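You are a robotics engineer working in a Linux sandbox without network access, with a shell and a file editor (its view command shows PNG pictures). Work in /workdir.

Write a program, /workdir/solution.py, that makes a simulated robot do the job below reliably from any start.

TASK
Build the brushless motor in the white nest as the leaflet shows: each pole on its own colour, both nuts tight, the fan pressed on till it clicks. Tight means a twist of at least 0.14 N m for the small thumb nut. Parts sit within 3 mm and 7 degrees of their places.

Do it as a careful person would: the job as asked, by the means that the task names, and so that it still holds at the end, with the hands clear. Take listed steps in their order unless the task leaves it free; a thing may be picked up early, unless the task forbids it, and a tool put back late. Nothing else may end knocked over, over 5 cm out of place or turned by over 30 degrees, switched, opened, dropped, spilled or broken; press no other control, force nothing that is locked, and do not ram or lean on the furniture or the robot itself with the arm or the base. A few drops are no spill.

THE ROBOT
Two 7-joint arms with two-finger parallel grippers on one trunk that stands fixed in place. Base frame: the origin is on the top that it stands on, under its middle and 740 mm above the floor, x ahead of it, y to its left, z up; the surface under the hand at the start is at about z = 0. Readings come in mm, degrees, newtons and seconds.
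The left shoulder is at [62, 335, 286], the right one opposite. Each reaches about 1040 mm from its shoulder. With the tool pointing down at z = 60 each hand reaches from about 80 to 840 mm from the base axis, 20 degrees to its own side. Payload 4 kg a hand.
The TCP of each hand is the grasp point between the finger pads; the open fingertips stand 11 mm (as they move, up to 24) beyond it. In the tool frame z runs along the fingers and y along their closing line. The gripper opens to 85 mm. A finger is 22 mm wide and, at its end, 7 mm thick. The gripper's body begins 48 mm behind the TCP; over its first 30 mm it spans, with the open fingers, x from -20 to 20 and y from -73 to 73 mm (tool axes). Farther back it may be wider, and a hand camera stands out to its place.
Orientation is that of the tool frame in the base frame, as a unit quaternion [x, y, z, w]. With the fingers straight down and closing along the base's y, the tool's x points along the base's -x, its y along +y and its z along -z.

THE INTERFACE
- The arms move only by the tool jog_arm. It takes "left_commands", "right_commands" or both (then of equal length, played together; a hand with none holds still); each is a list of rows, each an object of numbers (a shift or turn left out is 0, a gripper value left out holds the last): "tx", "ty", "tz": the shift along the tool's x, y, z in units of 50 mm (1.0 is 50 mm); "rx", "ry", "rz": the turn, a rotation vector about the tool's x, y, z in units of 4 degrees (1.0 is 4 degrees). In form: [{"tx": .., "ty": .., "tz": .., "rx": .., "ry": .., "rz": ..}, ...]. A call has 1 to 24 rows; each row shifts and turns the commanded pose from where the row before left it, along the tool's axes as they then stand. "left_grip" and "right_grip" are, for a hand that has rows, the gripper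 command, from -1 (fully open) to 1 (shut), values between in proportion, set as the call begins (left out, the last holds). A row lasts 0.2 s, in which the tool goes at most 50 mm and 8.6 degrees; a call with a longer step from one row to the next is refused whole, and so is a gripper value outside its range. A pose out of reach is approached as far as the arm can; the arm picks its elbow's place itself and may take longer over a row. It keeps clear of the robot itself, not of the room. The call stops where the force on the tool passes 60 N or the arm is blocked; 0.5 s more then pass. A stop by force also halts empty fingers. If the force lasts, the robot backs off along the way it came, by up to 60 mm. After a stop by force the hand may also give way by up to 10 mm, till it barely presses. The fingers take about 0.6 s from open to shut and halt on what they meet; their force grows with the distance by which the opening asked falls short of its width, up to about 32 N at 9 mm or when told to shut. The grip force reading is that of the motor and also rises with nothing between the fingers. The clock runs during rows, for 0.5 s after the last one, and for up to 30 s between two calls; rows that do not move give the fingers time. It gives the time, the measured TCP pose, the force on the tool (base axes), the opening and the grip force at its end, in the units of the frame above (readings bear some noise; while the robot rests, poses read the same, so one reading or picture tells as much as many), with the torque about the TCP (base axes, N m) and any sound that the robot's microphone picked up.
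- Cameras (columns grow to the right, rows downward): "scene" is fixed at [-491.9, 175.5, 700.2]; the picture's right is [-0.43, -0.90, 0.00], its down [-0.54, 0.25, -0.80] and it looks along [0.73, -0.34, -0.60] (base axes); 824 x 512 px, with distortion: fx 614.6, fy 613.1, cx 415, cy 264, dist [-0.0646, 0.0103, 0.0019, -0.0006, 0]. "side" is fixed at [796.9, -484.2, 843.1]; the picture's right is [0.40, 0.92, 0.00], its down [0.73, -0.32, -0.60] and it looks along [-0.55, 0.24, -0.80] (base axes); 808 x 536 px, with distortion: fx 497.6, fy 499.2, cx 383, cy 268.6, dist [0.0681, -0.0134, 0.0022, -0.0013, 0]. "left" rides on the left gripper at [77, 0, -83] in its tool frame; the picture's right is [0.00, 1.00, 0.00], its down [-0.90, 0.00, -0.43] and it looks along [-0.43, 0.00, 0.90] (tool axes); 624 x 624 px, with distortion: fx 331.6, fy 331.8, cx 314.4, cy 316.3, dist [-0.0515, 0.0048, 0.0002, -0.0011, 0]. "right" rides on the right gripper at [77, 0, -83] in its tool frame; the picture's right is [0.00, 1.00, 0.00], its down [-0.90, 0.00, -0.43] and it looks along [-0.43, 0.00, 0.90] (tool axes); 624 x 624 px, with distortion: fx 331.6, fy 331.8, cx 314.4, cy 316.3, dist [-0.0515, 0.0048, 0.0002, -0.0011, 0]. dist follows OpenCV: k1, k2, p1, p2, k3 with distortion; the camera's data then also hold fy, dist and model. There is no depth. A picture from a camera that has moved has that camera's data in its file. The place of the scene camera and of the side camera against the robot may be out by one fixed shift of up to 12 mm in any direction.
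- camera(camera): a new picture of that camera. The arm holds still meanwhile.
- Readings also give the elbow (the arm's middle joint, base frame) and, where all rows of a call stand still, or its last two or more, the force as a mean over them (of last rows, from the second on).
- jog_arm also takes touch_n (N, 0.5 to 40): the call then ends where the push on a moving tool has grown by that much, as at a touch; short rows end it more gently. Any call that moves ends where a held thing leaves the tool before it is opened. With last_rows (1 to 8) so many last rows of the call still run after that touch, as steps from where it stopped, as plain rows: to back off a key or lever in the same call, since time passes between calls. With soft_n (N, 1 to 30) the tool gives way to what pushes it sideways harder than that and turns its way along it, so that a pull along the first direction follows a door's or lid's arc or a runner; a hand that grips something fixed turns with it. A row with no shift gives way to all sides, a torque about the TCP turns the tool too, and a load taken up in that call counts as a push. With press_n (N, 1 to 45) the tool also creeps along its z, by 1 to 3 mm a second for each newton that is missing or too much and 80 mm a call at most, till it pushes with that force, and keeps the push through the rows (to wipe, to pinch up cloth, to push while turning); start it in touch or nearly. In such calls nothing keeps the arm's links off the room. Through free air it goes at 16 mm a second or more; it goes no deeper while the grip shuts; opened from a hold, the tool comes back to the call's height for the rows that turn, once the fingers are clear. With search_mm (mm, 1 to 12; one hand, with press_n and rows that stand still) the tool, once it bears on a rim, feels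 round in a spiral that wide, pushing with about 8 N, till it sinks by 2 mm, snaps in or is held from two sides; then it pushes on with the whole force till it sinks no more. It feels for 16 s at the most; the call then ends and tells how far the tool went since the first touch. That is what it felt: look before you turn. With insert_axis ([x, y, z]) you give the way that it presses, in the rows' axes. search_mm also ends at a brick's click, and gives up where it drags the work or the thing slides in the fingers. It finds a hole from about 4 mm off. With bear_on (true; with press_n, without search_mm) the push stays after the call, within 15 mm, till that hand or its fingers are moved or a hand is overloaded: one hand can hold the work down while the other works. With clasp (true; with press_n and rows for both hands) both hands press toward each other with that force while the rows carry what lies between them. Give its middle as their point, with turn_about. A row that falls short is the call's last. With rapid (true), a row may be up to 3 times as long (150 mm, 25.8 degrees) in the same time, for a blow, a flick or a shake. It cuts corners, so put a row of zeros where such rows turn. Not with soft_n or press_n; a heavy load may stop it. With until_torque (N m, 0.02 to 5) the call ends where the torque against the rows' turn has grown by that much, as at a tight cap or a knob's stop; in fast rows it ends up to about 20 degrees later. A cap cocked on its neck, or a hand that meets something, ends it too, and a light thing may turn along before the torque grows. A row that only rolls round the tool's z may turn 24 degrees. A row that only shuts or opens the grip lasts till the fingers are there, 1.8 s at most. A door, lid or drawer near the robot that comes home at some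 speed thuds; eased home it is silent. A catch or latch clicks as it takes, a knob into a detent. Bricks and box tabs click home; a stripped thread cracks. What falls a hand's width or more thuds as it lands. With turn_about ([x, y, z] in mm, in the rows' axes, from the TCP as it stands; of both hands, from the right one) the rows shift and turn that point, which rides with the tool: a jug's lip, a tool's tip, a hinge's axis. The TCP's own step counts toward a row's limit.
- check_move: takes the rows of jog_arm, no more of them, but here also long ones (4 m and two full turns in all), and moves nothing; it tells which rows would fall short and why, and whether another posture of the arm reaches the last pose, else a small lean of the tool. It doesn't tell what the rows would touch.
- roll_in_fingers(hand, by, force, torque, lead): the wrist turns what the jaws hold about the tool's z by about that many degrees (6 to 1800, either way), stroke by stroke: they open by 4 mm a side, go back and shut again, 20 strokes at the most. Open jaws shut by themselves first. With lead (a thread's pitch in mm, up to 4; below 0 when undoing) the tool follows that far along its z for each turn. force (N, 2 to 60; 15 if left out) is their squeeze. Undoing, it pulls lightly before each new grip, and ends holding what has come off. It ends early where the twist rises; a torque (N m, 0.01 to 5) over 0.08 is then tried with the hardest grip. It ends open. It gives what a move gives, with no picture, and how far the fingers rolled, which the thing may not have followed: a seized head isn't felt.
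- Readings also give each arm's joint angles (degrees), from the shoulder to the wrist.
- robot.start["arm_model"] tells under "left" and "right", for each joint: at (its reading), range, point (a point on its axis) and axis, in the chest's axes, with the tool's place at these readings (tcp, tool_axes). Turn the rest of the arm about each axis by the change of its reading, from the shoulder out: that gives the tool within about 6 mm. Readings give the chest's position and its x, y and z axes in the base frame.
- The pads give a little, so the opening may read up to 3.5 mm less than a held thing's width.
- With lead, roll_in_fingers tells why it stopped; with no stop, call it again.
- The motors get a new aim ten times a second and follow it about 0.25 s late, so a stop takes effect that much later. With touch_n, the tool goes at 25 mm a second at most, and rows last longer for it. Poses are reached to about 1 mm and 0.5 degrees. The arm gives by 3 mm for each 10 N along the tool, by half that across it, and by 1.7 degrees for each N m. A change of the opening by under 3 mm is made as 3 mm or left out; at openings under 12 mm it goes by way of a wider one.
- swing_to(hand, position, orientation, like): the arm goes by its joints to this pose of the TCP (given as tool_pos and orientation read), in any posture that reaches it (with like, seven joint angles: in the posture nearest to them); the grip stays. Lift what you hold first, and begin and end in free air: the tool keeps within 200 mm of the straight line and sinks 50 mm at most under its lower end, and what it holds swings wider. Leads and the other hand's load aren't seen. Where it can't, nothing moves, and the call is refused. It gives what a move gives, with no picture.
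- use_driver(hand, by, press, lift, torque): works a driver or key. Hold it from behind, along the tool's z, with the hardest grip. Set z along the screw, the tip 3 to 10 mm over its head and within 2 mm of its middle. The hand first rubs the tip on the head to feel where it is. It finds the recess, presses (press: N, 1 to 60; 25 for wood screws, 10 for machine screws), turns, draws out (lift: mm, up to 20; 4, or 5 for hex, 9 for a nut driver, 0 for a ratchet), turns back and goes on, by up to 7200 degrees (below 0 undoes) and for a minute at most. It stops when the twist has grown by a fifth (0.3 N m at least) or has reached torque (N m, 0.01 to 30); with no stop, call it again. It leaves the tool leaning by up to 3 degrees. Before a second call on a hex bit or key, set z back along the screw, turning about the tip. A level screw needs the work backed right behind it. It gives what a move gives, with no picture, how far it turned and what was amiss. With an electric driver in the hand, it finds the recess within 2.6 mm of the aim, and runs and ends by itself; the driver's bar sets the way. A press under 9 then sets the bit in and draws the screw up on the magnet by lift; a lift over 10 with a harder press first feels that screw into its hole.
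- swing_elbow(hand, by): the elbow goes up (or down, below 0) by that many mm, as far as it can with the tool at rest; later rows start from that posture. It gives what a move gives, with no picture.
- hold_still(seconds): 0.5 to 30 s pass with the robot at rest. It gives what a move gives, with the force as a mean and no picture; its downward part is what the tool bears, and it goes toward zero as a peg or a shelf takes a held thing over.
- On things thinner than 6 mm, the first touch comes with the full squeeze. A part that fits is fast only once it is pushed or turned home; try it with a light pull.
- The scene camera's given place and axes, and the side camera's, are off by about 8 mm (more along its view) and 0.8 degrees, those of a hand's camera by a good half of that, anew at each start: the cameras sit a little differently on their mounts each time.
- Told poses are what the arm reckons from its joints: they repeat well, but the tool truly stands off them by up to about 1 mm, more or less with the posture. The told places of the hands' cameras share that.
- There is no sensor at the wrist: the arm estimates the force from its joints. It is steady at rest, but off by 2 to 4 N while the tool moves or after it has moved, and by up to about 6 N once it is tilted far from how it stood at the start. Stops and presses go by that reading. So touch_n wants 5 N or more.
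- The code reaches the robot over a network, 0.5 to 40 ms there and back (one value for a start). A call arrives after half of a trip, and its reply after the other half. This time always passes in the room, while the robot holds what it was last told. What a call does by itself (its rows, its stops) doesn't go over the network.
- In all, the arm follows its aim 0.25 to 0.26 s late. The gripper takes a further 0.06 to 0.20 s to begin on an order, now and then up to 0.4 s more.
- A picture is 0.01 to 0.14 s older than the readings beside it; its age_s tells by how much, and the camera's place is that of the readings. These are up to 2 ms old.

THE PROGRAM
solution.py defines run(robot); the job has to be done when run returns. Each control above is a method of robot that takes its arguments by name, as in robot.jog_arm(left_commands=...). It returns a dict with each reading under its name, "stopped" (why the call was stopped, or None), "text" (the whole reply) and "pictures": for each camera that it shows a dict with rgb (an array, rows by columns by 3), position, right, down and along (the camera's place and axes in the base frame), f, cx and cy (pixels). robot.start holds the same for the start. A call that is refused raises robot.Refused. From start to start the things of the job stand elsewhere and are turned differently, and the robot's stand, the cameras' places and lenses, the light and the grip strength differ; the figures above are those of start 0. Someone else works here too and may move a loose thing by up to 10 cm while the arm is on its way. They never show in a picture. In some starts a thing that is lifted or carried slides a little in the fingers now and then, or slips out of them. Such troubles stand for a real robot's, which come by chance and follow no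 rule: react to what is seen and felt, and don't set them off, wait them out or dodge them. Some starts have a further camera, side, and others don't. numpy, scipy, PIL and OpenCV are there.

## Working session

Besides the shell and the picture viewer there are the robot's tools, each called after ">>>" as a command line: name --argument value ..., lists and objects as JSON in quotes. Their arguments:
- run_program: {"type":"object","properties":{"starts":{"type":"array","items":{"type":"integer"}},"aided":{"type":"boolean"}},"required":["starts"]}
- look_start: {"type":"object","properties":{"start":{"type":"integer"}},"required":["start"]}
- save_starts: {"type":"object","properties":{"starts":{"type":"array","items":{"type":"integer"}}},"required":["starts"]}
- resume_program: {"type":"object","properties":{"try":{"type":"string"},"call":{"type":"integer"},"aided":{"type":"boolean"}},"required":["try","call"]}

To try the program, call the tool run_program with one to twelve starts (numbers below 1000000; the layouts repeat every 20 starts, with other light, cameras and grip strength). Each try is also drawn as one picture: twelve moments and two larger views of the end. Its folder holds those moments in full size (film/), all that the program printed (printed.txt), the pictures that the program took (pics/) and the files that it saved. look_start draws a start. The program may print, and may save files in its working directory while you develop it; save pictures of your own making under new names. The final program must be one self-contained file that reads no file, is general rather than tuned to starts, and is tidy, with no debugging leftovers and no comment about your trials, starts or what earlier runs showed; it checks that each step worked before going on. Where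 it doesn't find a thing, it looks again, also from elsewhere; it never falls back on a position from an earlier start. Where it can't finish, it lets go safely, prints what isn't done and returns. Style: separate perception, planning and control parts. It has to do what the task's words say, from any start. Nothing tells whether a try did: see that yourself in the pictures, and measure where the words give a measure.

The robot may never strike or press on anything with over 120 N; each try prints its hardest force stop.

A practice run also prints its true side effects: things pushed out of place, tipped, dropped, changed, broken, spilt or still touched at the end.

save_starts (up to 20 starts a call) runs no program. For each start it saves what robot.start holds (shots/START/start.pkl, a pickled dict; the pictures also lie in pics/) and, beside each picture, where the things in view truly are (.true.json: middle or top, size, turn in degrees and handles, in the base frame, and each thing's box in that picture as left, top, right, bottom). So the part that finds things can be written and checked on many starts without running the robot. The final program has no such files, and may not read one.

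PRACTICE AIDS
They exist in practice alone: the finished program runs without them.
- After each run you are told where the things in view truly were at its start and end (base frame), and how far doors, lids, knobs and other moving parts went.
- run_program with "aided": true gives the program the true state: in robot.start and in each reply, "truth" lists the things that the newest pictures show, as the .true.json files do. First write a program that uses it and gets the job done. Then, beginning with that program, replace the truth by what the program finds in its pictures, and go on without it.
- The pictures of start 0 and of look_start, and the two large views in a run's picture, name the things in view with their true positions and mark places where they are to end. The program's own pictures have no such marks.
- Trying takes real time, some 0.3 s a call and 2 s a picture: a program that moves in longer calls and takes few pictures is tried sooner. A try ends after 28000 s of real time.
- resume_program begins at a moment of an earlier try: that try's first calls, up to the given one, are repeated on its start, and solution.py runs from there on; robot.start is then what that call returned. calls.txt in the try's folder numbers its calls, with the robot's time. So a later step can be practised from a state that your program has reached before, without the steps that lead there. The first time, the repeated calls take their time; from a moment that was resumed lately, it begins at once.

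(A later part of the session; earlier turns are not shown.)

View /workdir/tmp/m0.png

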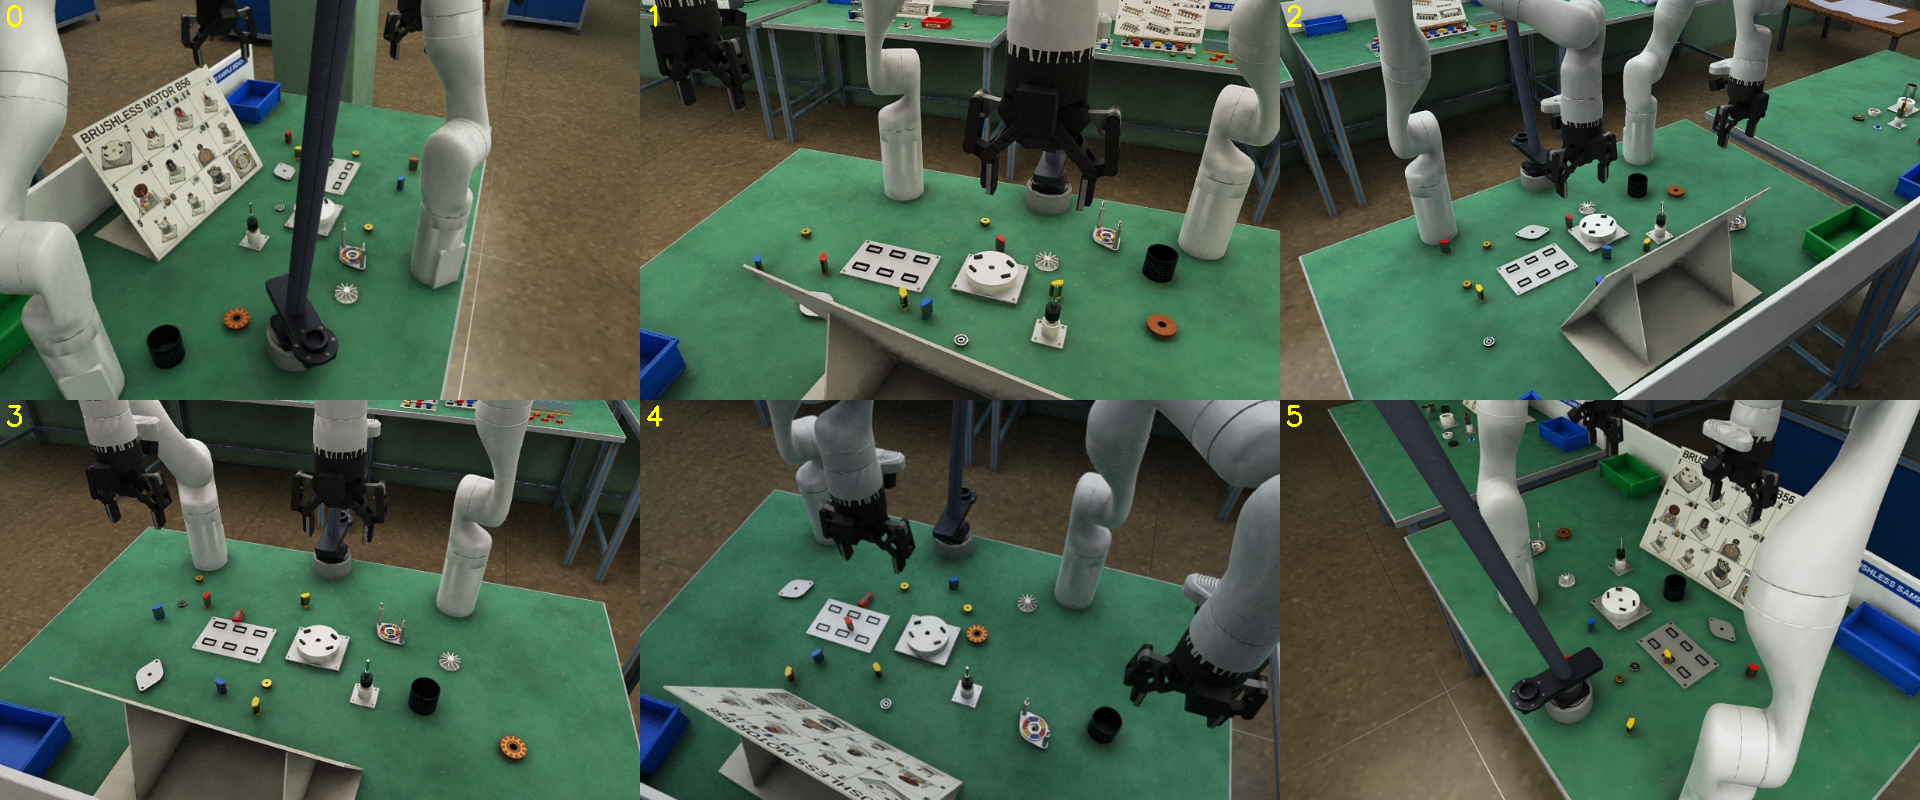

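View /workdir/tmp/m6.png

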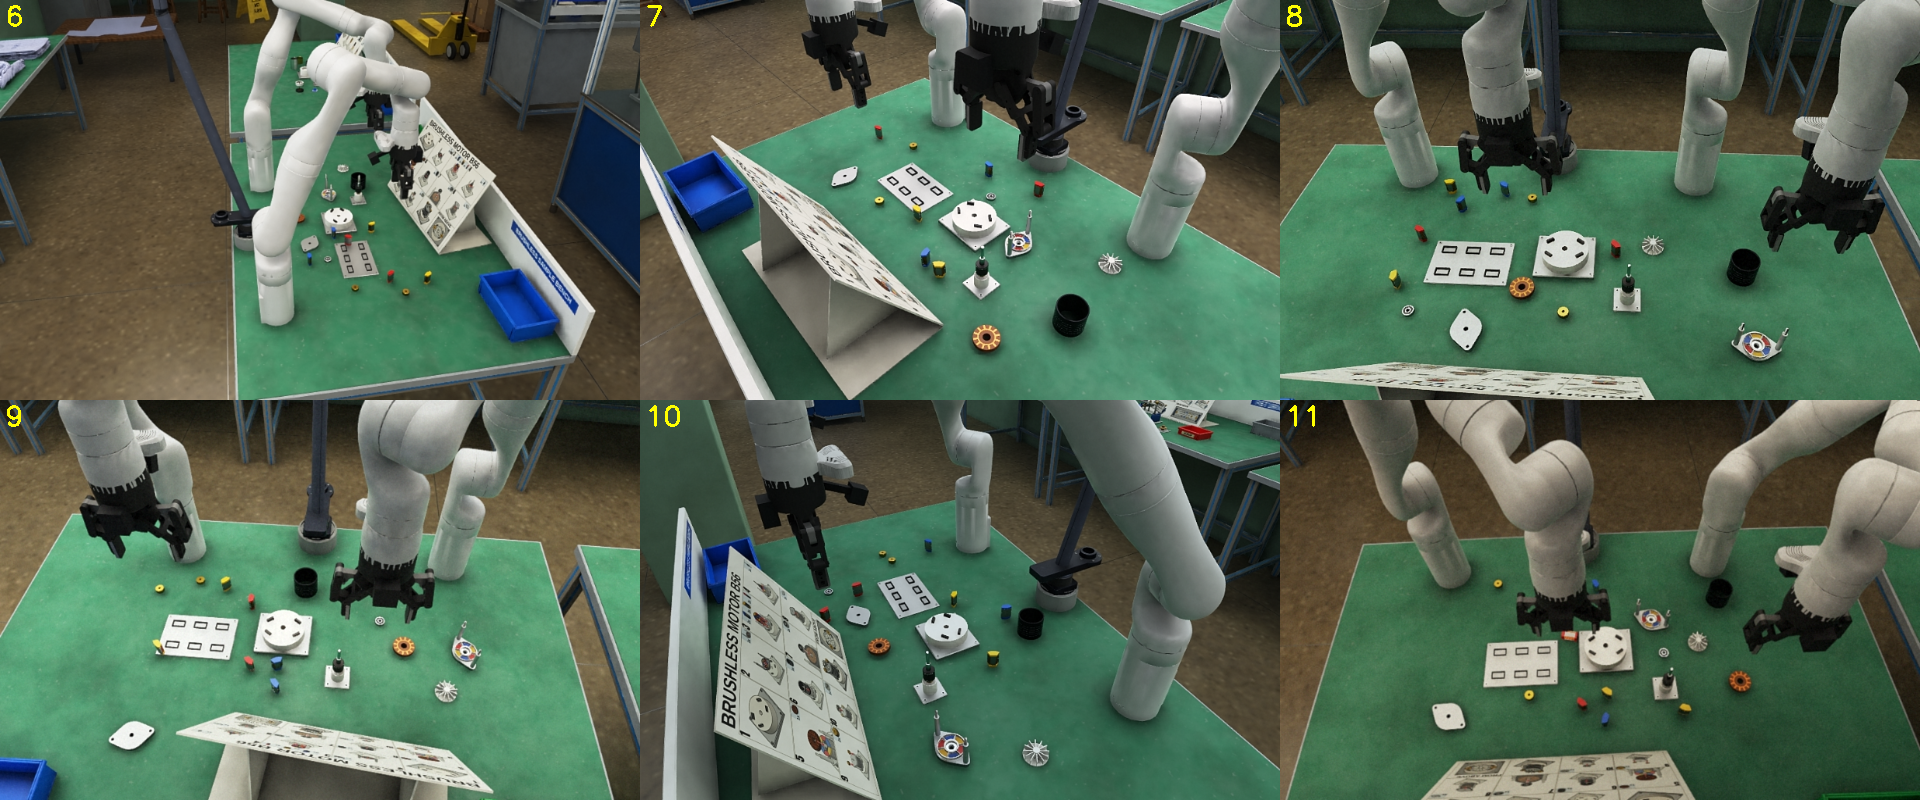

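View /workdir/tmp/m12.png

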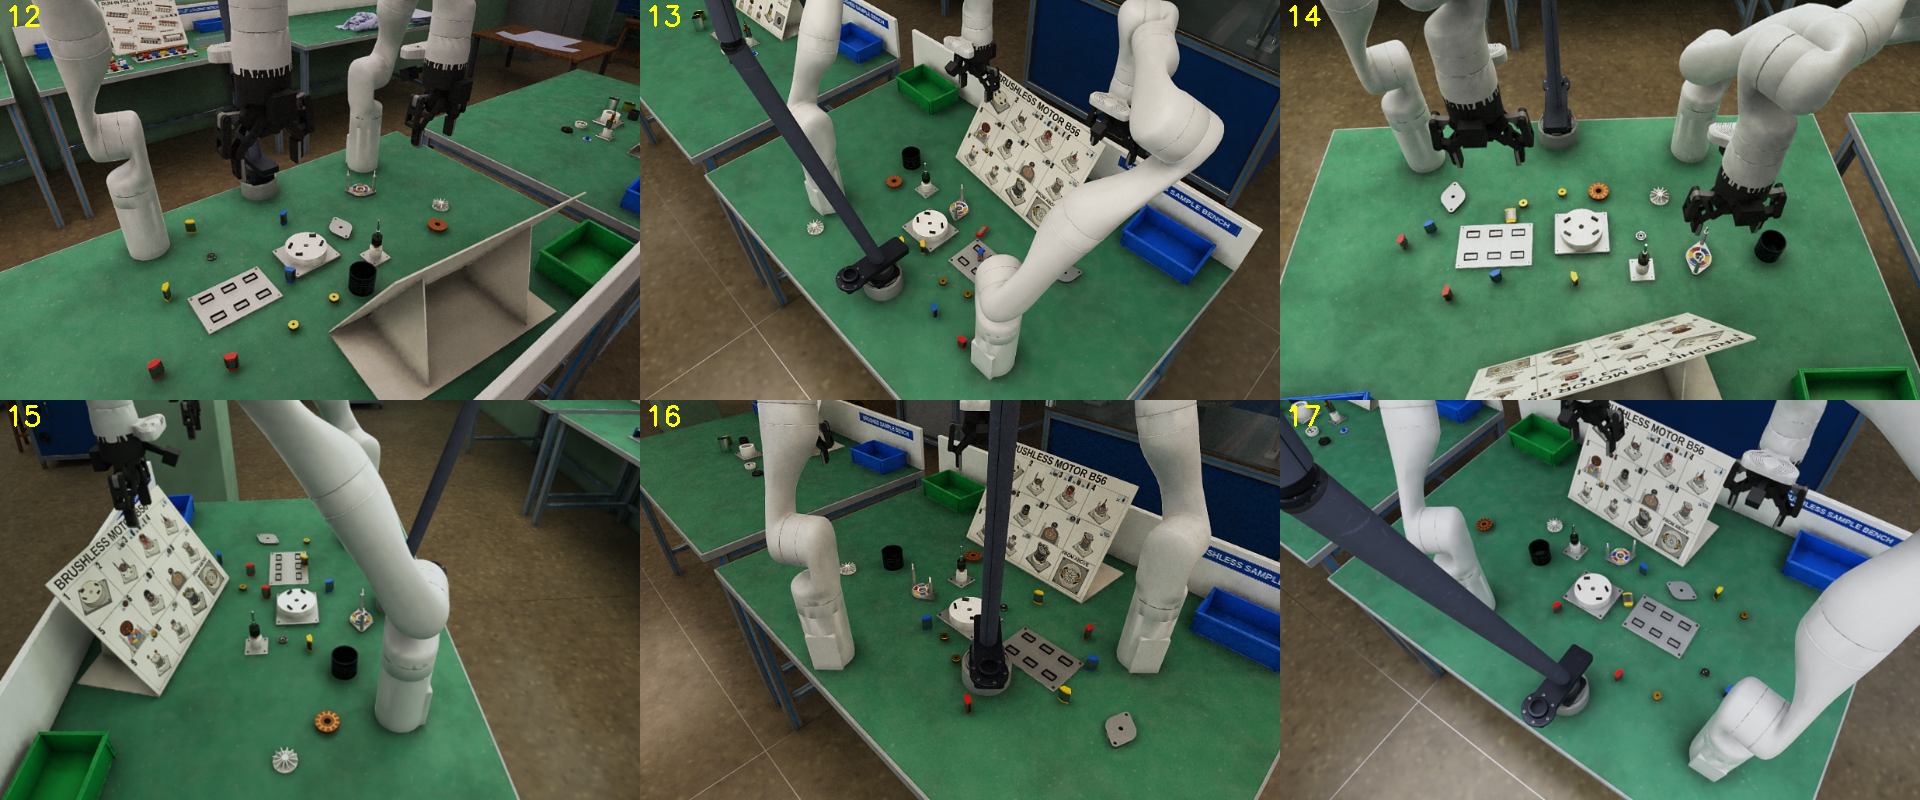

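```bash
cd /workdir; cat > tmp/tr.py <<'E'
import json,glob
def truth(i):
    T={}
    for f in glob.glob(f'/workdir/shots/{i}/pics/*.true.json'):
        for t in json.load(open(f))['things']:
            T[(t['name'],tuple(t['centre']))]=t
    return [T[k] for k in sorted(T)]
if __name__=='__main__':
  for i in range(20):
    print('---',i)
    s=''
    for t in truth(i):
        ex={k:v for k,v in t.items() if k not in('name','centre','size','yaw','tilt','foot_top_z','box')}
        s+=f"{t['name'].replace(' stator','').replace('small thumb ','')} {[int(c) for c in t['centre']]} y{int(t['yaw'])}"+(f" TILT{t['tilt']} {t['size']} {t['foot_top_z']}" if t['tilt'] else '')+(str(ex) if ex else '')+'; '
    print(s)
E
python3 tmp/tr.py
```

```text
--- 0
blue pole [337, -424, 18] y18; blue pole [549, -323, 22] y-55; connection ring [95, 78, 6] y-169; cooling fan [72, -135, 8] y-91; front flange [158, -193, 36] y-175; leaflet [525, 82, 133] y-51; magnet rotor [297, -21, 56] y-45; rear bearing [385, -115, 4] y-170; rear flange [529, -182, 5] y175; red pole [402, -506, 18] y151; red pole [679, -254, 18] y13; nut [226, -269, 7] y66; nut [530, -399, 7] y165; stator housing [74, 208, 24] y-28; yellow pole [425, -233, 22] y-70; yellow pole [583, -247, 18] y154; 
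--- 1
blue pole [420, -462, 18] y136; blue pole [423, -128, 18] y65; connection ring [326, 249, 6] y-148; cooling fan [220, 38, 8] y51; front flange [105, 141, 36] y31; leaflet [632, -22, 133] y-99; magnet rotor [395, 75, 56] y-90; rear bearing [456, -55, 4] y125; rear flange [463, -313, 5] y-113; red pole [214, -55, 18] y-36; red pole [377, -349, 18] y121; nut [135, -109, 7] y32; nut [292, -447, 7] y172; stator housing [178, 243, 24] y161; yellow pole [306, 70, 18] y-144; yellow pole [414, -173, 18] y-56; 
--- 2
blue pole [386, -36, 18] y-52; blue pole [461, -113, 18] y39; connection ring [278, 288, 6] y-51; cooling fan [195, 39, 8] y143; front flange [477, 319, 36] y-78; leaflet [596, -35, 133] y-88; magnet rotor [395, 125, 56] y-90; rear bearing [455, -382, 4] y-134; rear flange [202, -135, 5] y-112; red pole [141, -343, 18] y-30; red pole [233, -44, 18] y-80; nut [182, -253, 7] y-38; nut [282, -351, 7] y79; stator housing [210, 202, 24] y19; yellow pole [334, -342, 18] y-94; yellow pole [423, 58, 18] y-161; 
--- 3
blue pole [304, -342, 18] y43; blue pole [466, -104, 18] y166; connection ring [443, 460, 6] y-59; cooling fan [259, 332, 8] y140; front flange [210, 193, 36] y-128; leaflet [643, -6, 133] y-92; magnet rotor [395, 175, 56] y-90; rear bearing [246, -315, 4] y-67; rear flange [471, -266, 5] y8; red pole [232, -250, 18] y87; red pole [256, -161, 8] y46 TILT98 [12.0, 24.0, 36.0] [-1.0, 18.0]; nut [150, -317, 7] y26; nut [426, -22, 7] y88; stator housing [382, 289, 24] y30; yellow pole [167, -21, 18] y-141; yellow pole [492, -17, 18] y-84; 
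--- 4
blue pole [138, 52, 18] y-149; blue pole [426, -153, 18] y64; connection ring [252, 148, 6] y-113; cooling fan [128, 232, 8] y47; front flange [427, 323, 36] y-134; leaflet [637, 6, 133] y-97; magnet rotor [395, 175, 56] y-90; rear bearing [472, 28, 4] y21; rear flange [269, -311, 5] y-45; red pole [244, -134, 6] y78 TILT90 [12.0, 24.0, 36.0] [-1.0, 13.0]; red pole [330, -128, 22] y-27; nut [177, -61, 7] y111; nut [191, 105, 7] y1; stator housing [383, 450, 24] y144; yellow pole [415, -16, 18] y139; yellow pole [485, -185, 18] y-63; 
--- 5
blue pole [149, 133, 18] y-69; blue pole [214, -233, 18] y177; connection ring [298, 500, 6] y-100; cooling fan [194, 316, 8] y-52; front flange [197, 489, 36] y-140; leaflet [571, 122, 133] y-82; magnet rotor [345, 275, 56] y-90; rear bearing [165, -14, 4] y2; rear flange [402, -54, 5] y-93; red pole [44, 74, 18] y103; red pole [357, -182, 18] y38; nut [116, -22, 7] y-1; nut [175, -240, 7] y91; stator housing [394, 108, 24] y-110; yellow pole [62, -128, 18] y-60; yellow pole [228, -47, 22] y-19; 
--- 6
blue pole [175, -141, 18] y180; blue pole [270, -23, 18] y-172; connection ring [167, 91, 6] y-87; cooling fan [383, 402, 8] y87; front flange [295, 221, 36] y-85; leaflet [648, 59, 133] y-82; magnet rotor [395, 175, 56] y-90; rear bearing [233, -133, 4] y-115; rear flange [188, -51, 5] y59; red pole [309, -72, 22] y-118; red pole [398, -255, 18] y-56; nut [289, -275, 7] y132; nut [429, -314, 7] y25; stator housing [415, 267, 24] y111; yellow pole [400, -12, 18] y109; yellow pole [505, -277, 18] y121; 
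--- 7
blue pole [155, -57, 18] y174; blue pole [442, 65, 18] y-68; connection ring [468, 266, 6] y118; cooling fan [173, 310, 8] y-156; front flange [270, 153, 36] y12; leaflet [608, -9, 133] y-88; magnet rotor [395, 175, 56] y-90; rear bearing [210, 9, 4] y-111; rear flange [427, -283, 5] y-162; red pole [122, 74, 18] y-165; red pole [265, -379, 18] y10; nut [225, -274, 7] y73; nut [414, -147, 7] y143; stator housing [338, 337, 24] y-133; yellow pole [380, -46, 18] y1; yellow pole [441, 106, 18] y-136; 
--- 8
blue pole [121, -105, 18] y-37; blue pole [172, -191, 18] y-120; connection ring [381, -25, 6] y-91; cooling fan [262, 227, 8] y-33; front flange [486, 400, 36] y84; leaflet [642, -11, 133] y-91; magnet rotor [395, 175, 56] y-90; rear bearing [439, -230, 4] y-43; rear flange [473, -111, 5] y-162; red pole [262, -256, 18] y150; red pole [287, 150, 18] y132; nut [137, -40, 7] y-45; nut [432, 59, 7] y-81; stator housing [327, 399, 24] y155; yellow pole [116, -232, 18] y-173; yellow pole [382, -269, 18] y95; 
--- 9
blue pole [383, -53, 18] y-159; blue pole [436, -49, 18] y-49; connection ring [312, 215, 6] y-99; cooling fan [412, 300, 8] y68; front flange [315, 349, 36] y18; leaflet [610, 77, 133] y-96; magnet rotor [395, 75, 56] y-90; rear bearing [246, 163, 4] y-178; rear flange [558, -313, 5] y-71; red pole [227, -133, 18] y-91; red pole [389, -110, 18] y-38; nut [164, -271, 7] y-76; nut [199, -362, 7] y86; stator housing [163, -14, 24] y106; yellow pole [179, -203, 18] y47; yellow pole [368, -309, 22] y-40; 
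--- 10
blue pole [148, 3, 18] y73; blue pole [185, -360, 18] y31; connection ring [445, -33, 6] y-64; cooling fan [293, 336, 8] y-90; front flange [416, 261, 36] y105; leaflet [627, 80, 133] y-96; magnet rotor [395, 125, 56] y-90; rear bearing [496, -290, 4] y-23; rear flange [455, -159, 5] y-82; red pole [430, -246, 18] y91; red pole [526, -181, 18] y-68; nut [302, -349, 7] y52; nut [314, -396, 7] y25; stator housing [125, 69, 24] y47; yellow pole [233, -96, 18] y134; yellow pole [252, 121, 18] y-118; 
--- 11
blue pole [133, 35, 18] y-66; blue pole [464, 40, 18] y-112; connection ring [392, 340, 6] y-46; cooling fan [289, 265, 8] y57; front flange [225, 163, 36] y63; leaflet [625, -49, 133] y-90; magnet rotor [395, 175, 56] y-90; rear bearing [312, 182, 4] y-61; rear flange [437, -288, 5] y-123; red pole [257, -32, 6] y168 TILT90 [12.0, 24.0, 36.0] [-1.0, 13.0]; red pole [428, -7, 18] y138; nut [105, -208, 7] y-100; nut [399, -119, 7] y29; stator housing [171, 333, 24] y-79; yellow pole [407, 48, 18] y-35; yellow pole [451, 206, 18] y-18; 
--- 12
blue pole [169, -26, 18] y-155; blue pole [345, -123, 18] y131; connection ring [407, 274, 6] y134; cooling fan [351, 354, 8] y42; front flange [173, 223, 36] y49; leaflet [618, 59, 133] y-96; magnet rotor [395, 75, 56] y-90; rear bearing [179, -228, 4] y107; rear flange [272, 73, 5] y-18; red pole [400, -429, 18] y9; red pole [462, -319, 18] y159; nut [444, -83, 7] y96; nut [453, -186, 7] y95; stator housing [447, -11, 24] y-153; yellow pole [67, -228, 18] y-33; yellow pole [241, -351, 18] y60; 
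--- 13
blue pole [35, -155, 18] y142; blue pole [229, -114, 22] y110; connection ring [242, 261, 6] y104; cooling fan [-25, 273, 8] y130; front flange [307, 49, 36] y-148; leaflet [522, -1, 133] y-97; magnet rotor [295, 175, 56] y-90; rear bearing [39, 81, 4] y41; rear flange [354, -295, 5] y138; red pole [25, -260, 18] y22; red pole [297, -52, 6] y-76 TILT90 [12.0, 24.0, 36.0] [-1.0, 13.0]; nut [110, -102, 7] y73; nut [129, -171, 7] y-36; stator housing [335, 292, 24] y29; yellow pole [107, 56, 18] y-25; yellow pole [139, 9, 18] y-33; 
--- 14
blue pole [277, -284, 18] y29; blue pole [404, -129, 18] y-155; connection ring [190, 93, 6] y-4; cooling fan [208, 236, 8] y4; front flange [375, 300, 36] y-21; leaflet [638, 73, 133] y-77; magnet rotor [395, 175, 56] y-90; rear bearing [314, 181, 4] y28; rear flange [188, -247, 5] y1; red pole [313, -338, 18] y81; red pole [439, -225, 18] y-102; nut [189, 8, 7] y4; nut [216, -82, 7] y51; stator housing [365, 456, 24] y-3; yellow pole [247, -109, 6] y5 TILT90 [12.0, 24.0, 36.0] [0.0, 12.0]; yellow pole [420, 32, 18] y-75; 
--- 15
blue pole [164, -72, 18] y110; blue pole [468, -230, 18] y25; connection ring [201, 347, 6] y136; cooling fan [281, 421, 8] y78; front flange [96, 55, 36] y83; leaflet [578, 32, 133] y-104; magnet rotor [345, 125, 56] y-90; rear bearing [285, 110, 4] y-94; rear flange [333, -348, 5] y141; red pole [328, -57, 18] y-101; red pole [374, -162, 18] y104; nut [213, -323, 7] y50; nut [391, -95, 7] y-43; stator housing [154, 211, 24] y-71; yellow pole [225, -189, 22] y-126; yellow pole [225, 141, 18] y-174; 
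--- 16
blue pole [23, -218, 18] y170; blue pole [144, 132, 18] y-156; connection ring [435, 26, 6] y-68; cooling fan [375, 366, 8] y178; front flange [276, 154, 36] y41; leaflet [458, -167, 133] y-137; magnet rotor [332, 57, 56] y-135; rear bearing [217, -47, 4] y-90; rear flange [-129, -244, 5] y150; red pole [-85, 38, 18] y99; red pole [117, -230, 18] y-133; nut [42, 63, 7] y35; nut [108, 91, 7] y-147; stator housing [401, 245, 24] y-111; yellow pole [-60, -149, 18] y142; yellow pole [240, -133, 18] y153; 
--- 17
blue pole [196, -300, 18] y77; blue pole [381, 28, 18] y174; connection ring [273, 501, 6] y-117; cooling fan [386, 329, 8] y-161; front flange [392, 106, 36] y-49; leaflet [575, 148, 133] y-96; magnet rotor [345, 225, 56] y-90; rear bearing [216, -237, 4] y124; rear flange [385, -85, 5] y-90; red pole [94, -77, 18] y-101; red pole [160, 146, 18] y-115; nut [105, -172, 7] y48; nut [406, -252, 7] y128; stator housing [272, 289, 24] y0; yellow pole [285, 16, 6] y37 TILT90 [12.0, 24.0, 36.0] [0.0, 12.0]; yellow pole [422, -169, 18] y-98; 
--- 18
blue pole [172, -77, 18] y53; blue pole [364, -62, 18] y-69; connection ring [568, 139, 6] y-128; cooling fan [439, 238, 8] y120; front flange [124, 66, 36] y110; leaflet [614, -129, 133] y-94; magnet rotor [395, 75, 56] y-90; rear bearing [279, -385, 4] y-162; rear flange [167, -247, 5] y-90; red pole [266, -120, 18] y-147; red pole [436, -91, 18] y-54; nut [454, -209, 7] y124; nut [477, -119, 7] y178; stator housing [344, 235, 24] y180; yellow pole [235, -79, 18] y-145; yellow pole [467, -57, 18] y92; 
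--- 19
blue pole [226, -34, 18] y142; blue pole [392, 91, 18] y-111; connection ring [459, 178, 6] y107; cooling fan [242, 407, 8] y-171; front flange [427, 10, 36] y77; leaflet [623, 90, 133] y-96; magnet rotor [395, 175, 56] y-90; rear bearing [471, 270, 4] y-56; rear flange [417, -342, 5] y8; red pole [136, -36, 18] y-108; red pole [193, 12, 18] y31; nut [198, -226, 7] y-176; nut [449, -139, 7] y160; stator housing [195, 298, 24] y-143; yellow pole [414, -277, 18] y173; yellow pole [475, 120, 18] y66; 
```

>>> look_start --start 3

```text
time_s: 0.0
left_tool_pos: [361.7, 103.2, 349.2]
left_orientation: [0.0, 1.0, 0.0, 0.0]
left_wrist_force: [0.0, 0.0, 0.0]
left_wrist_torque: [0.0, 0.0, 0.0]
left_gripper_width: 85.2
left_grasp_force: 0.1
left_joint angles: [17.0, 10.5, -24.2, 88.1, 4.3, 82.4, 138.6]
left_elbow: [132.0, 314.0, 699.9]
right_tool_pos: [376.7, -263.6, 325.6]
right_orientation: [0.0, 1.0, 0.0, 0.0]
right_wrist_force: [0.0, 0.0, 0.0]
right_wrist_torque: [0.0, 0.0, 0.0]
right_gripper_width: 85.2
right_grasp_force: 0.1
right_joint angles: [121.5, -32.2, 74.6, 102.3, 31.0, 87.5, 129.1]
right_elbow: [183.1, -512.0, 645.0]
chest position: [-0.1, -0.0, 285.9]
chest axes: [[1.0, 0.0, 0.0], [0.0, 1.0, 0.0], [0.0, 0.0, 1.0]]
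pictures: runs/002_start3/pics/000_scene.png, runs/002_start3/pics/000_right.png, runs/002_start3/pics/000_left.png, runs/002_start3/pics/000_side.png
```

```bash
cd /workdir; python3 -c "
import cv2
im=cv2.imread('shots/0/pics/000_left.png')
im=im[100:550,240:624]
im=cv2.rotate(im,cv2.ROTATE_180)
cv2.imwrite('tmp/a.png',cv2.resize(im,None,fx=3,fy=3,interpolation=cv2.INTER_CUBIC))
"
```

```text
(no output)
```

View /workdir/tmp/a.png

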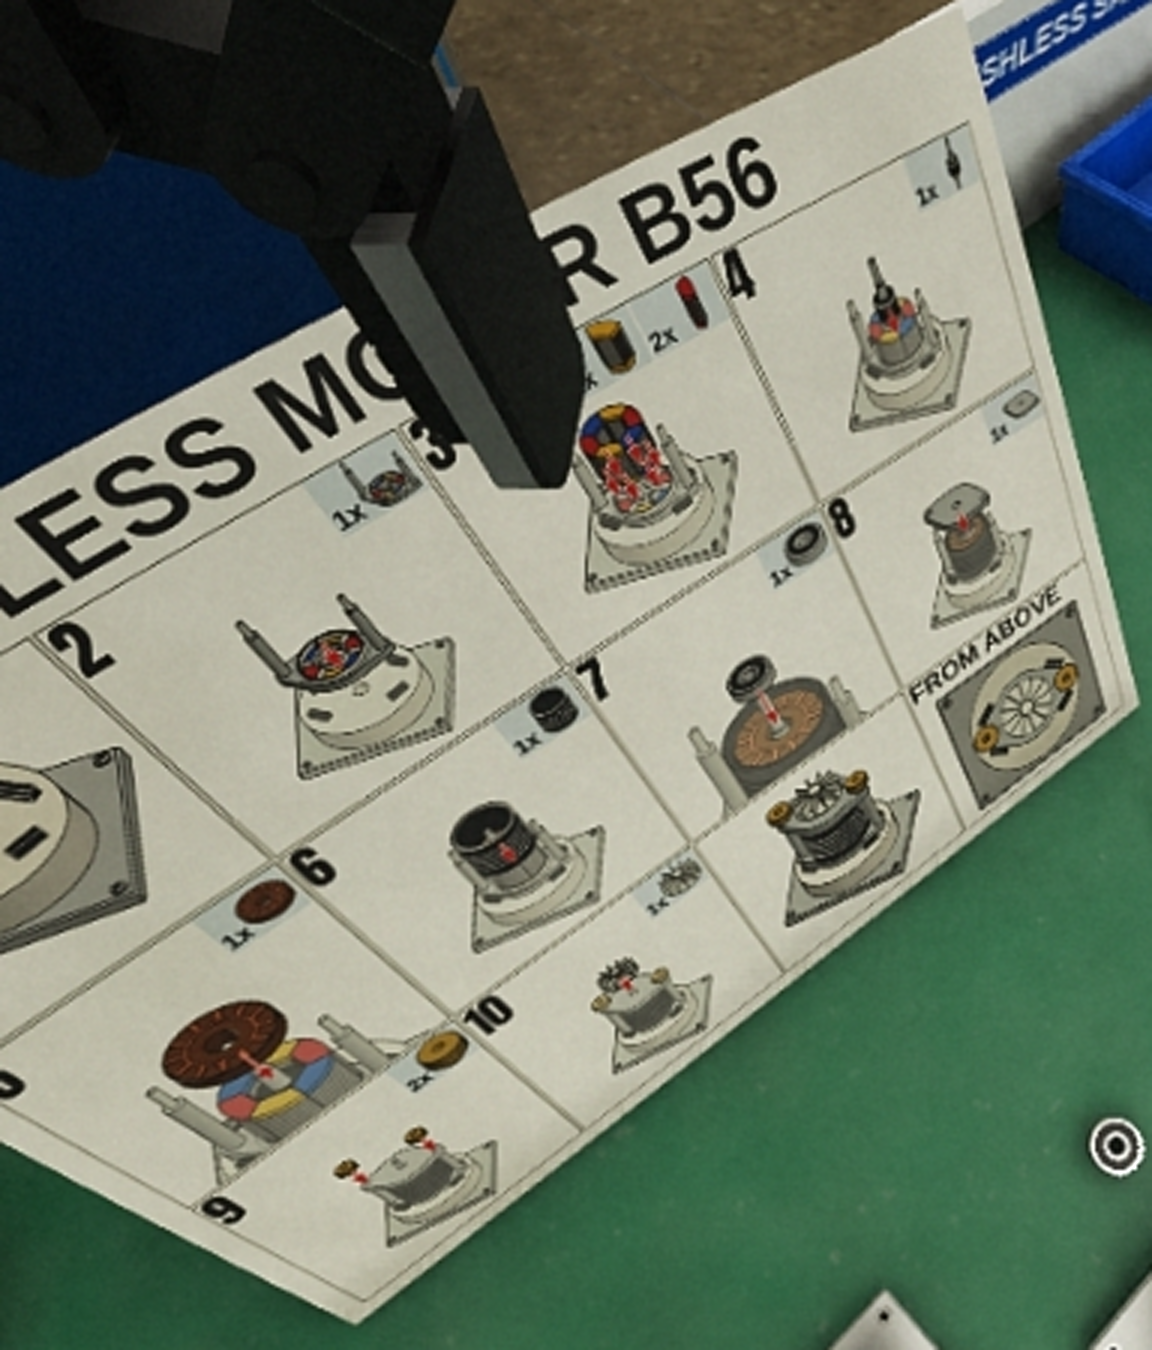

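View /workdir/runs/002_start3/pics/000_left.png

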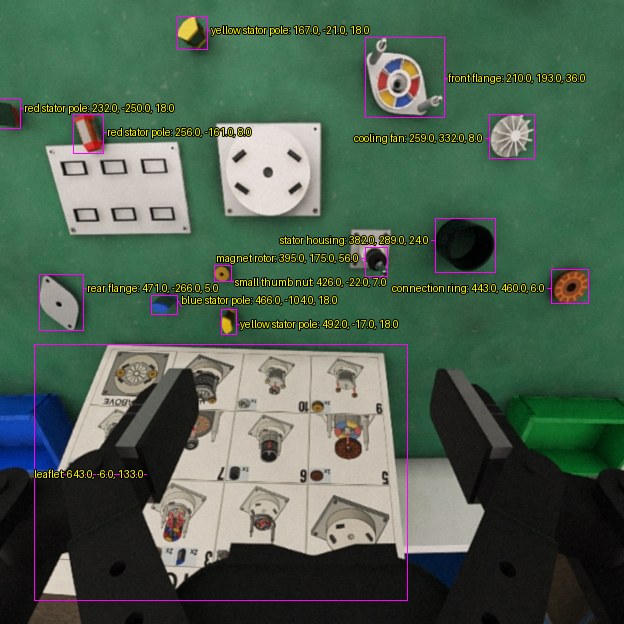

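View /workdir/runs/002_start3/pics/000_right.png

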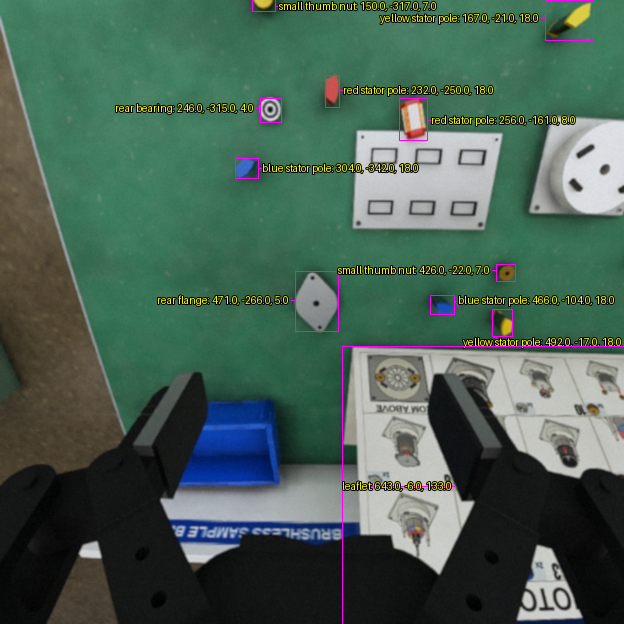

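```bash
cd /workdir; cat > tmp/mont2.py <<'E'
import pickle, numpy as np, cv2, json, glob
ims=[]
for i in range(20):
    s=pickle.load(open(f'shots/{i}/start.pkl','rb'))
    o=[]
    for h in('left','right'):
        im=s['pictures'][h]['rgb']
        g=cv2.cvtColor(im,cv2.COLOR_RGB2GRAY).astype(float)
        gr=np.hypot(cv2.Sobel(g,cv2.CV_64F,1,0),cv2.Sobel(g,cv2.CV_64F,0,1))/8
        hsv=cv2.cvtColor(im,cv2.COLOR_RGB2HSV)
        m=(hsv[...,0]>55)&(hsv[...,0]<95)&(hsv[...,1]>70)&(hsv[...,2]>50)
        me=cv2.erode(m.astype(np.uint8),np.ones((9,9)))>0
        noise=(g-cv2.GaussianBlur(g,(0,0),2))[me].std()
        o.append(f"{h} sharp {np.percentile(gr,99.8):.0f} noise {noise:.1f} green {np.median(im[m],0)} white {np.percentile(im.reshape(-1,3),99.5,axis=0)} d {s['pictures'][h]['dist'][:2]} c {s['pictures'][h]['cx']}")
    print(i,*o)
E
python3 tmp/mont2.py
```

```text
0 left sharp 90 noise 1.6 green [ 59. 109.  75.] white [230. 229. 222.] d [-0.0515  0.0048] c 314.4 right sharp 42 noise 1.1 green [ 59. 113.  83.] white [200. 200. 202.] d [-0.0515  0.0048] c 314.4
1 left sharp 72 noise 1.8 green [ 53. 102.  69.] white [194. 196. 186.] d [-0.0515  0.0048] c 314.4 right sharp 71 noise 2.4 green [ 68. 128.  91.] white [214. 215. 210.] d [-0.0515  0.0048] c 314.4
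2 left sharp 92 noise 1.6 green [ 61. 116.  85.] white [248. 249. 247.] d [-0.0515  0.0048] c 314.4 right sharp 78 noise 2.2 green [ 56. 104.  75.] white [250. 247. 241.] d [-0.0515  0.0048] c 314.4
3 left sharp 69 noise 1.8 green [ 57. 104.  74.] white [230. 221. 216.] d [-0.0515  0.0048] c 314.4 right sharp 57 noise 1.4 green [ 59. 114.  86.] white [219. 221. 225.] d [-0.0515  0.0048] c 314.4
4 left sharp 69 noise 2.7 green [ 65. 122.  90.] white [243. 238. 232.] d [-0.0515  0.0048] c 314.4 right sharp 74 noise 1.0 green [50. 98. 74.] white [224. 219. 218.] d [-0.0515  0.0048] c 314.4
5 left sharp 47 noise 1.0 green [ 55. 100.  68.] white [212. 200. 192.] d [-0.0515  0.0048] c 314.4 right sharp 80 noise 1.0 green [53. 96. 63.] white [236. 224. 209.] d [-0.0515  0.0048] c 314.4
6 left sharp 80 noise 1.6 green [51. 96. 67.] white [223. 218. 214.] d [-0.0515  0.0048] c 314.4 right sharp 72 noise 1.7 green [46. 88. 63.] white [212. 207. 205.] d [-0.0515  0.0048] c 314.4
7 left sharp 75 noise 2.2 green [ 60. 118.  92.] white [232. 235. 237.] d [-0.0515  0.0048] c 314.4 right sharp 67 noise 1.0 green [ 51. 101.  78.] white [218. 217. 218.] d [-0.0515  0.0048] c 314.4
8 left sharp 81 noise 2.6 green [ 69. 128.  90.] white [244. 240. 227.] d [-0.0515  0.0048] c 314.4 right sharp 55 noise 1.3 green [50. 97. 67.] white [208. 206. 202.] d [-0.0515  0.0048] c 314.4
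9 left sharp 90 noise 1.4 green [ 58. 108.  80.] white [223. 220. 221.] d [-0.0515  0.0048] c 314.4 right sharp 74 noise 1.8 green [ 78. 142. 104.] white [255. 255. 252.] d [-0.0515  0.0048] c 314.4
10 left sharp 66 noise 1.0 green [43. 82. 59.] white [184. 180. 176.] d [-0.0515  0.0048] c 314.4 right sharp 64 noise 0.9 green [ 70. 129.  96.] white [247. 241. 236.] d [-0.0515  0.0048] c 314.4
11 left sharp 87 noise 1.4 green [53. 99. 69.] white [228. 227. 224.] d [-0.0515  0.0048] c 314.4 right sharp 74 noise 2.2 green [ 61. 113.  81.] white [253. 255. 255.] d [-0.0515  0.0048] c 314.4
12 left sharp 76 noise 1.5 green [ 53. 100.  70.] white [224. 223. 220.] d [-0.0515  0.0048] c 314.4 right sharp 74 noise 1.3 green [ 60. 109.  78.] white [225. 222. 220.] d [-0.0515  0.0048] c 314.4
13 left sharp 72 noise 1.4 green [54. 98. 70.] white [218. 210. 205.] d [-0.0515  0.0048] c 314.4 right sharp 78 noise 1.3 green [ 73. 130.  94.] white [244. 237. 232.] d [-0.0515  0.0048] c 314.4
14 left sharp 91 noise 1.5 green [ 70. 123.  81.] white [251. 235. 223.] d [-0.0515  0.0048] c 314.4 right sharp 87 noise 1.9 green [ 75. 140. 100.] white [246. 249. 248.] d [-0.0515  0.0048] c 314.4
15 left sharp 71 noise 1.4 green [ 59. 106.  70.] white [212. 206. 191.] d [-0.0515  0.0048] c 314.4 right sharp 82 noise 1.4 green [ 81. 143.  99.] white [255. 255. 251.] d [-0.0515  0.0048] c 314.4
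16 left sharp 51 noise 2.2 green [ 65. 122.  83.] white [200. 209. 197.] d [-0.0515  0.0048] c 314.4 right sharp 50 noise 1.0 green [49. 92. 62.] white [201. 203. 200.] d [-0.0515  0.0048] c 314.4
17 left sharp 81 noise 1.2 green [ 59. 115.  91.] white [235. 236. 238.] d [-0.0515  0.0048] c 314.4 right sharp 101 noise 1.4 green [ 67. 131. 105.] white [255. 255. 255.] d [-0.0515  0.0048] c 314.4
18 left sharp 74 noise 2.3 green [49. 96. 72.] white [226. 224. 223.] d [-0.0515  0.0048] c 314.4 right sharp 59 noise 1.6 green [47. 92. 69.] white [211. 210. 208.] d [-0.0515  0.0048] c 314.4
19 left sharp 69 noise 1.0 green [43. 87. 63.] white [220. 227. 223.] d [-0.0515  0.0048] c 314.4 right sharp 82 noise 0.9 green [46. 96. 71.] white [228. 238. 236.] d [-0.0515  0.0048] c 314.4
```

```bash
mkdir -p /workdir/dev; cd /workdir/dev; cat > xlib.py <<'E'
import numpy as np, pickle, os, sys, time
from scipy.spatial.transform import Rotation as Rot
np.set_printoptions(precision=2, suppress=True, linewidth=160)
DOWN = np.diag([-1.0, 1.0, -1.0])
CAM = np.array([77., 0, -83])
def rz(d): return Rot.from_euler('z', d, degrees=True).as_matrix()
def ry(d): return Rot.from_euler('y', d, degrees=True).as_matrix()
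def rx(d): return Rot.from_euler('x', d, degrees=True).as_matrix()
def down(yaw, pitch=0): return rz(yaw) @ ry(pitch) @ DOWN
class Arm:
    def __init__(s, robot, side):
        s.robot, s.side = robot, side
        s.take(robot.start)
        s.shots = []
    def take(s, r):
        s.r = r
        s.p = np.array(r[s.side + '_tool_pos'], float)
        s.R = Rot.from_quat(r[s.side + '_orientation']).as_matrix()
        s.F = np.array(r[s.side + '_wrist_force']); s.w = r[s.side + '_gripper_width']
        s.q = np.array(r[s.side + '_joint angles'])
        return r
    def rows(s, p, R, step=45., turn=8., p0=None, R0=None):
        p0 = s.p if p0 is None else p0; R0 = s.R if R0 is None else R0
        rv = Rot.from_matrix(R0.T @ R).as_rotvec(degrees=True)
        n = int(max(1, np.ceil(np.linalg.norm(p - p0) / step), np.ceil(np.linalg.norm(rv) / turn)))
        out = []
        for i in range(n):
            Ri = R0 @ Rot.from_rotvec(rv * i / n, degrees=True).as_matrix()
            t = Ri.T @ (p - p0) / n / 50
            out.append(dict(zip(('tx', 'ty', 'tz', 'rx', 'ry', 'rz'), map(float, (*t, *(rv / n / 4))))))
        return out
    def jog(s, rows, grip=None, **kw):
        a = {s.side + '_commands': rows}
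        if grip is not None: a[s.side + '_grip'] = grip
        return s.take(s.robot.jog_arm(**a, **kw))
    def go(s, p, R, step=45., turn=8., **kw):
        p = np.array(p, float)
        rows = s.rows(p, R, step, turn)
        for i in range(0, len(rows), 24):
            r = s.jog(rows[i:i + 24], **kw)
            if r['stopped']: print('STOP', r['stopped']); break
        e = Rot.from_matrix(R @ s.R.T).as_rotvec(degrees=True)
        print(s.side, 'go', p, 'err', s.p - p, 'rot', e, 'F', s.F, 'w', s.w, 'q', s.q, 't', r['time_s'])
        return r
    def snap(s, name=''):
        r = s.take(s.robot.camera(camera=s.side))
        pic = dict(r['pictures'][s.side]); pic.update(name=name, p=s.p, R=s.R, truth=r.get('truth'), side=s.side, w=s.w, q=s.q)
        s.shots.append(pic)
        return pic
    def view(s, target, yaw, pitch, dist, name=''):
        R = down(yaw, pitch)
        p = np.array(target, float) - R @ (CAM + dist * np.array([-0.431, 0, 0.902]))
        s.go(p, R)
        return s.snap(name)
E
cat > ../solution.py <<'E'
import sys, os
sys.path.insert(0, '/workdir/dev')
def run(robot):
    print(os.getcwd(), os.listdir('.'), __file__ if '__file__' in globals() else None)
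    try:
        print(os.listdir('/workdir/dev'))
    except Exception as e: print(e)
    print([a for a in dir(robot) if not a.startswith('__')])
    r = robot.jog_arm(left_commands=[{'tz': -0.2}])
    print(r['text']); print(r.keys(), list(r['pictures']))
    r = robot.camera(camera='left')
    print(r['text']); print(r.keys(), list(r['pictures']))
    r = robot.check_move(left_commands=[{'tz': 3}, {'rz': 40}, {'rz': 40}])
    print(r['text']); print(r.keys())
    r = robot.check_move(left_commands=[{'tx': -20}])
    print(r['text']); print(r.keys())
    print(robot.start.get('truth'))
E
```

```text
(no output)
```

>>> run_program --starts '[14]' --aided true

```text
start 14: the program ran to its end; ended at 1 s after 4 calls; force stops 0; side effects: none; picture: runs/003_start14/film.png
truly, at the start (base frame, mm): front flange middle [375.0, 300.0, 36.0], turned -21.0 degrees; red stator pole middle [313.0, -338.0, 18.0], turned 81.0 degrees; yellow stator pole middle [420.0, 32.0, 18.0], turned -75.0 degrees; blue stator pole middle [277.0, -284.0, 18.0], turned 29.0 degrees; red stator pole middle [439.0, -225.0, 18.0], turned -102.0 degrees; yellow stator pole middle [247.0, -109.0, 6.0], turned 5.0 degrees; blue stator pole middle [404.0, -129.0, 18.0], turned -155.0 degrees; magnet rotor middle [395.0, 175.0, 56.0], turned -90.0 degrees; connection ring middle [190.0, 93.0, 6.0], turned -4.0 degrees; stator housing middle [365.0, 456.0, 24.0], turned -3.0 degrees; rear bearing middle [314.0, 181.0, 4.0], turned 28.0 degrees; rear flange middle [188.0, -247.0, 5.0], turned 1.0 degrees; small thumb nut middle [189.0, 8.0, 7.0], turned 4.0 degrees; small thumb nut middle [216.0, -82.0, 7.0], turned 51.0 degrees; cooling fan middle [208.0,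 236.0, 8.0], turned 4.0 degrees; leaflet middle [638.0, 73.0, 133.0], turned -77.0 degrees
truly, at the end (base frame, mm): front flange middle [375.0, 300.0, 36.0], turned -21.0 degrees; red stator pole middle [313.0, -338.0, 18.0], turned 81.0 degrees; yellow stator pole middle [420.0, 32.0, 18.0], turned -75.0 degrees; blue stator pole middle [277.0, -284.0, 18.0], turned 29.0 degrees; red stator pole middle [439.0, -225.0, 18.0], turned -102.0 degrees; yellow stator pole middle [247.0, -109.0, 6.0], turned 5.0 degrees; blue stator pole middle [404.0, -129.0, 18.0], turned -155.0 degrees; magnet rotor middle [395.0, 175.0, 56.0], turned -90.0 degrees; connection ring middle [190.0, 93.0, 6.0], turned -4.0 degrees; stator housing middle [365.0, 456.0, 24.0], turned -3.0 degrees; rear bearing middle [314.0, 181.0, 4.0], turned 28.0 degrees; rear flange middle [188.0, -247.0, 5.0], turned 1.0 degrees; small thumb nut middle [189.0, 8.0, 7.0], turned 4.0 degrees; small thumb nut middle [216.0, -82.0, 7.0], turned 51.0 degrees; cooling fan middle [208.0, 236.0, 8.0], turned 4.0 degrees; leaflet middle [638.0, 73.0, 133.0], turned -77.0 degrees
 'truth', 'pictures'])
left hand would fall short: row 1 (row 1: joint 1 at its end (1 is at the shoulder); short by 746.0 mm and 0.0 degrees; no clear posture reaches the last pose from here)
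dict_keys(['stopped', 'text', 'left hand would fall short', 'truth', 'pictures'])
[{'name': 'front flange', 'centre': [375.0, 300.0, 36.0], 'size': [86.0, 56.0, 72.0], 'yaw': -21.0, 'tilt': 0, 'foot_top_z': [0.0, 73.0]}, {'name': 'red stator pole', 'centre': [313.0, -338.0, 18.0], 'size': [12.0, 24.0, 36.0], 'yaw': 81.0, 'tilt': 0, 'foot_top_z': [0.0, 36.0]}, {'name': 'yellow stator pole', 'centre': [420.0, 32.0, 18.0], 'size': [12.0, 24.0, 36.0], 'yaw': -75.0, 'tilt': 0, 'foot_top_z': [0.0, 36.0]}, {'name': 'blue stator pole', 'centre': [277.0, -284.0, 18.0], 'size': [12.0, 24.0, 36.0], 'yaw': 29.0, 'tilt': 0, 'foot_top_z': [0.0, 36.0]}, {'name': 'red stator pole', 'centre': [439.0, -225.0, 18.0], 'size': [12.0, 24.0, 36.0], 'yaw': -102.0, 'tilt': 0, 'foot_top_z': [0.0, 36.0]}, {'name': 'yellow stator pole', 'centre': [247.0, -109.0, 6.0], 'size': [12.0, 24.0, 36.0], 'yaw': 5.0, 'tilt': 90, 'foot_top_z': [0.0, 12.0]}, {'name': 'blue stator pole', 'centre': [404.0, -129.0, 18.0], 'size': [12.0, 24.0, 36.0], 'yaw': -155.0, 'tilt': 0, 'foot_top_z': [0.0, 36.0]}, {'name': 'magnet rotor', 'centre': [395.0, 175.0, 56.0], 'size': [23.0, 23.0, 100.0], 'yaw': -90.0, 'tilt': 0, 'foot_top_z': [6.0, 106.0]}, {'name': 'connection ring', 'centre': [190.0, 93.0, 6.0], 'size': [48.0, 48.0, 12.0], 'yaw': -4.0, 'tilt': 0, 'foot_top_z': [0.0, 12.0]}, {'name': 'stator housing', 'centre': [365.0, 456.0, 24.0], 'size': [56.0, 56.0, 48.0], 'yaw': -3.0, 'tilt': 0, 'foot_top_z': [0.0, 48.0]}, {'name': 'rear bearing', 'centre': [314.0, 181.0, 4.0], 'size': [22.0, 22.0, 7.0], 'yaw': 28.0, 'tilt': 0, 'foot_top_z': [0.0, 7.0]}, {'name': 'rear flange', 'centre': [188.0, -247.0, 5.0], 'size': [86.0, 56.0, 9.0], 'yaw': 1.0, 'tilt': 0, 'foot_top_z': [0.0, 9.0]}, {'name': 'small thumb nut', 'centre': [189.0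, 8.0, 7.0], 'size': [20.0, 20.0, 13.0], 'yaw': 4.0, 'tilt': 0, 'foot_top_z': [0.0, 13.0]}, {'name': 'small thumb nut', 'centre': [216.0, -82.0, 7.0], 'size': [20.0, 20.0, 13.0], 'yaw': 51.0, 'tilt': 0, 'foot_top_z': [0.0, 13.0]}, {'name': 'cooling fan', 'centre': [208.0, 236.0, 8.0], 'size': [44.0, 44.0, 15.0], 'yaw': 4.0, 'tilt': 0, 'foot_top_z': [0.0, 15.0]}, {'name': 'leaflet', 'centre': [638.0, 73.0, 133.0], 'size': [420.0, 193.0, 265.0], 'yaw': -77.0, 'tilt': 0, 'foot_top_z': [0.0, 265.0]}]
```

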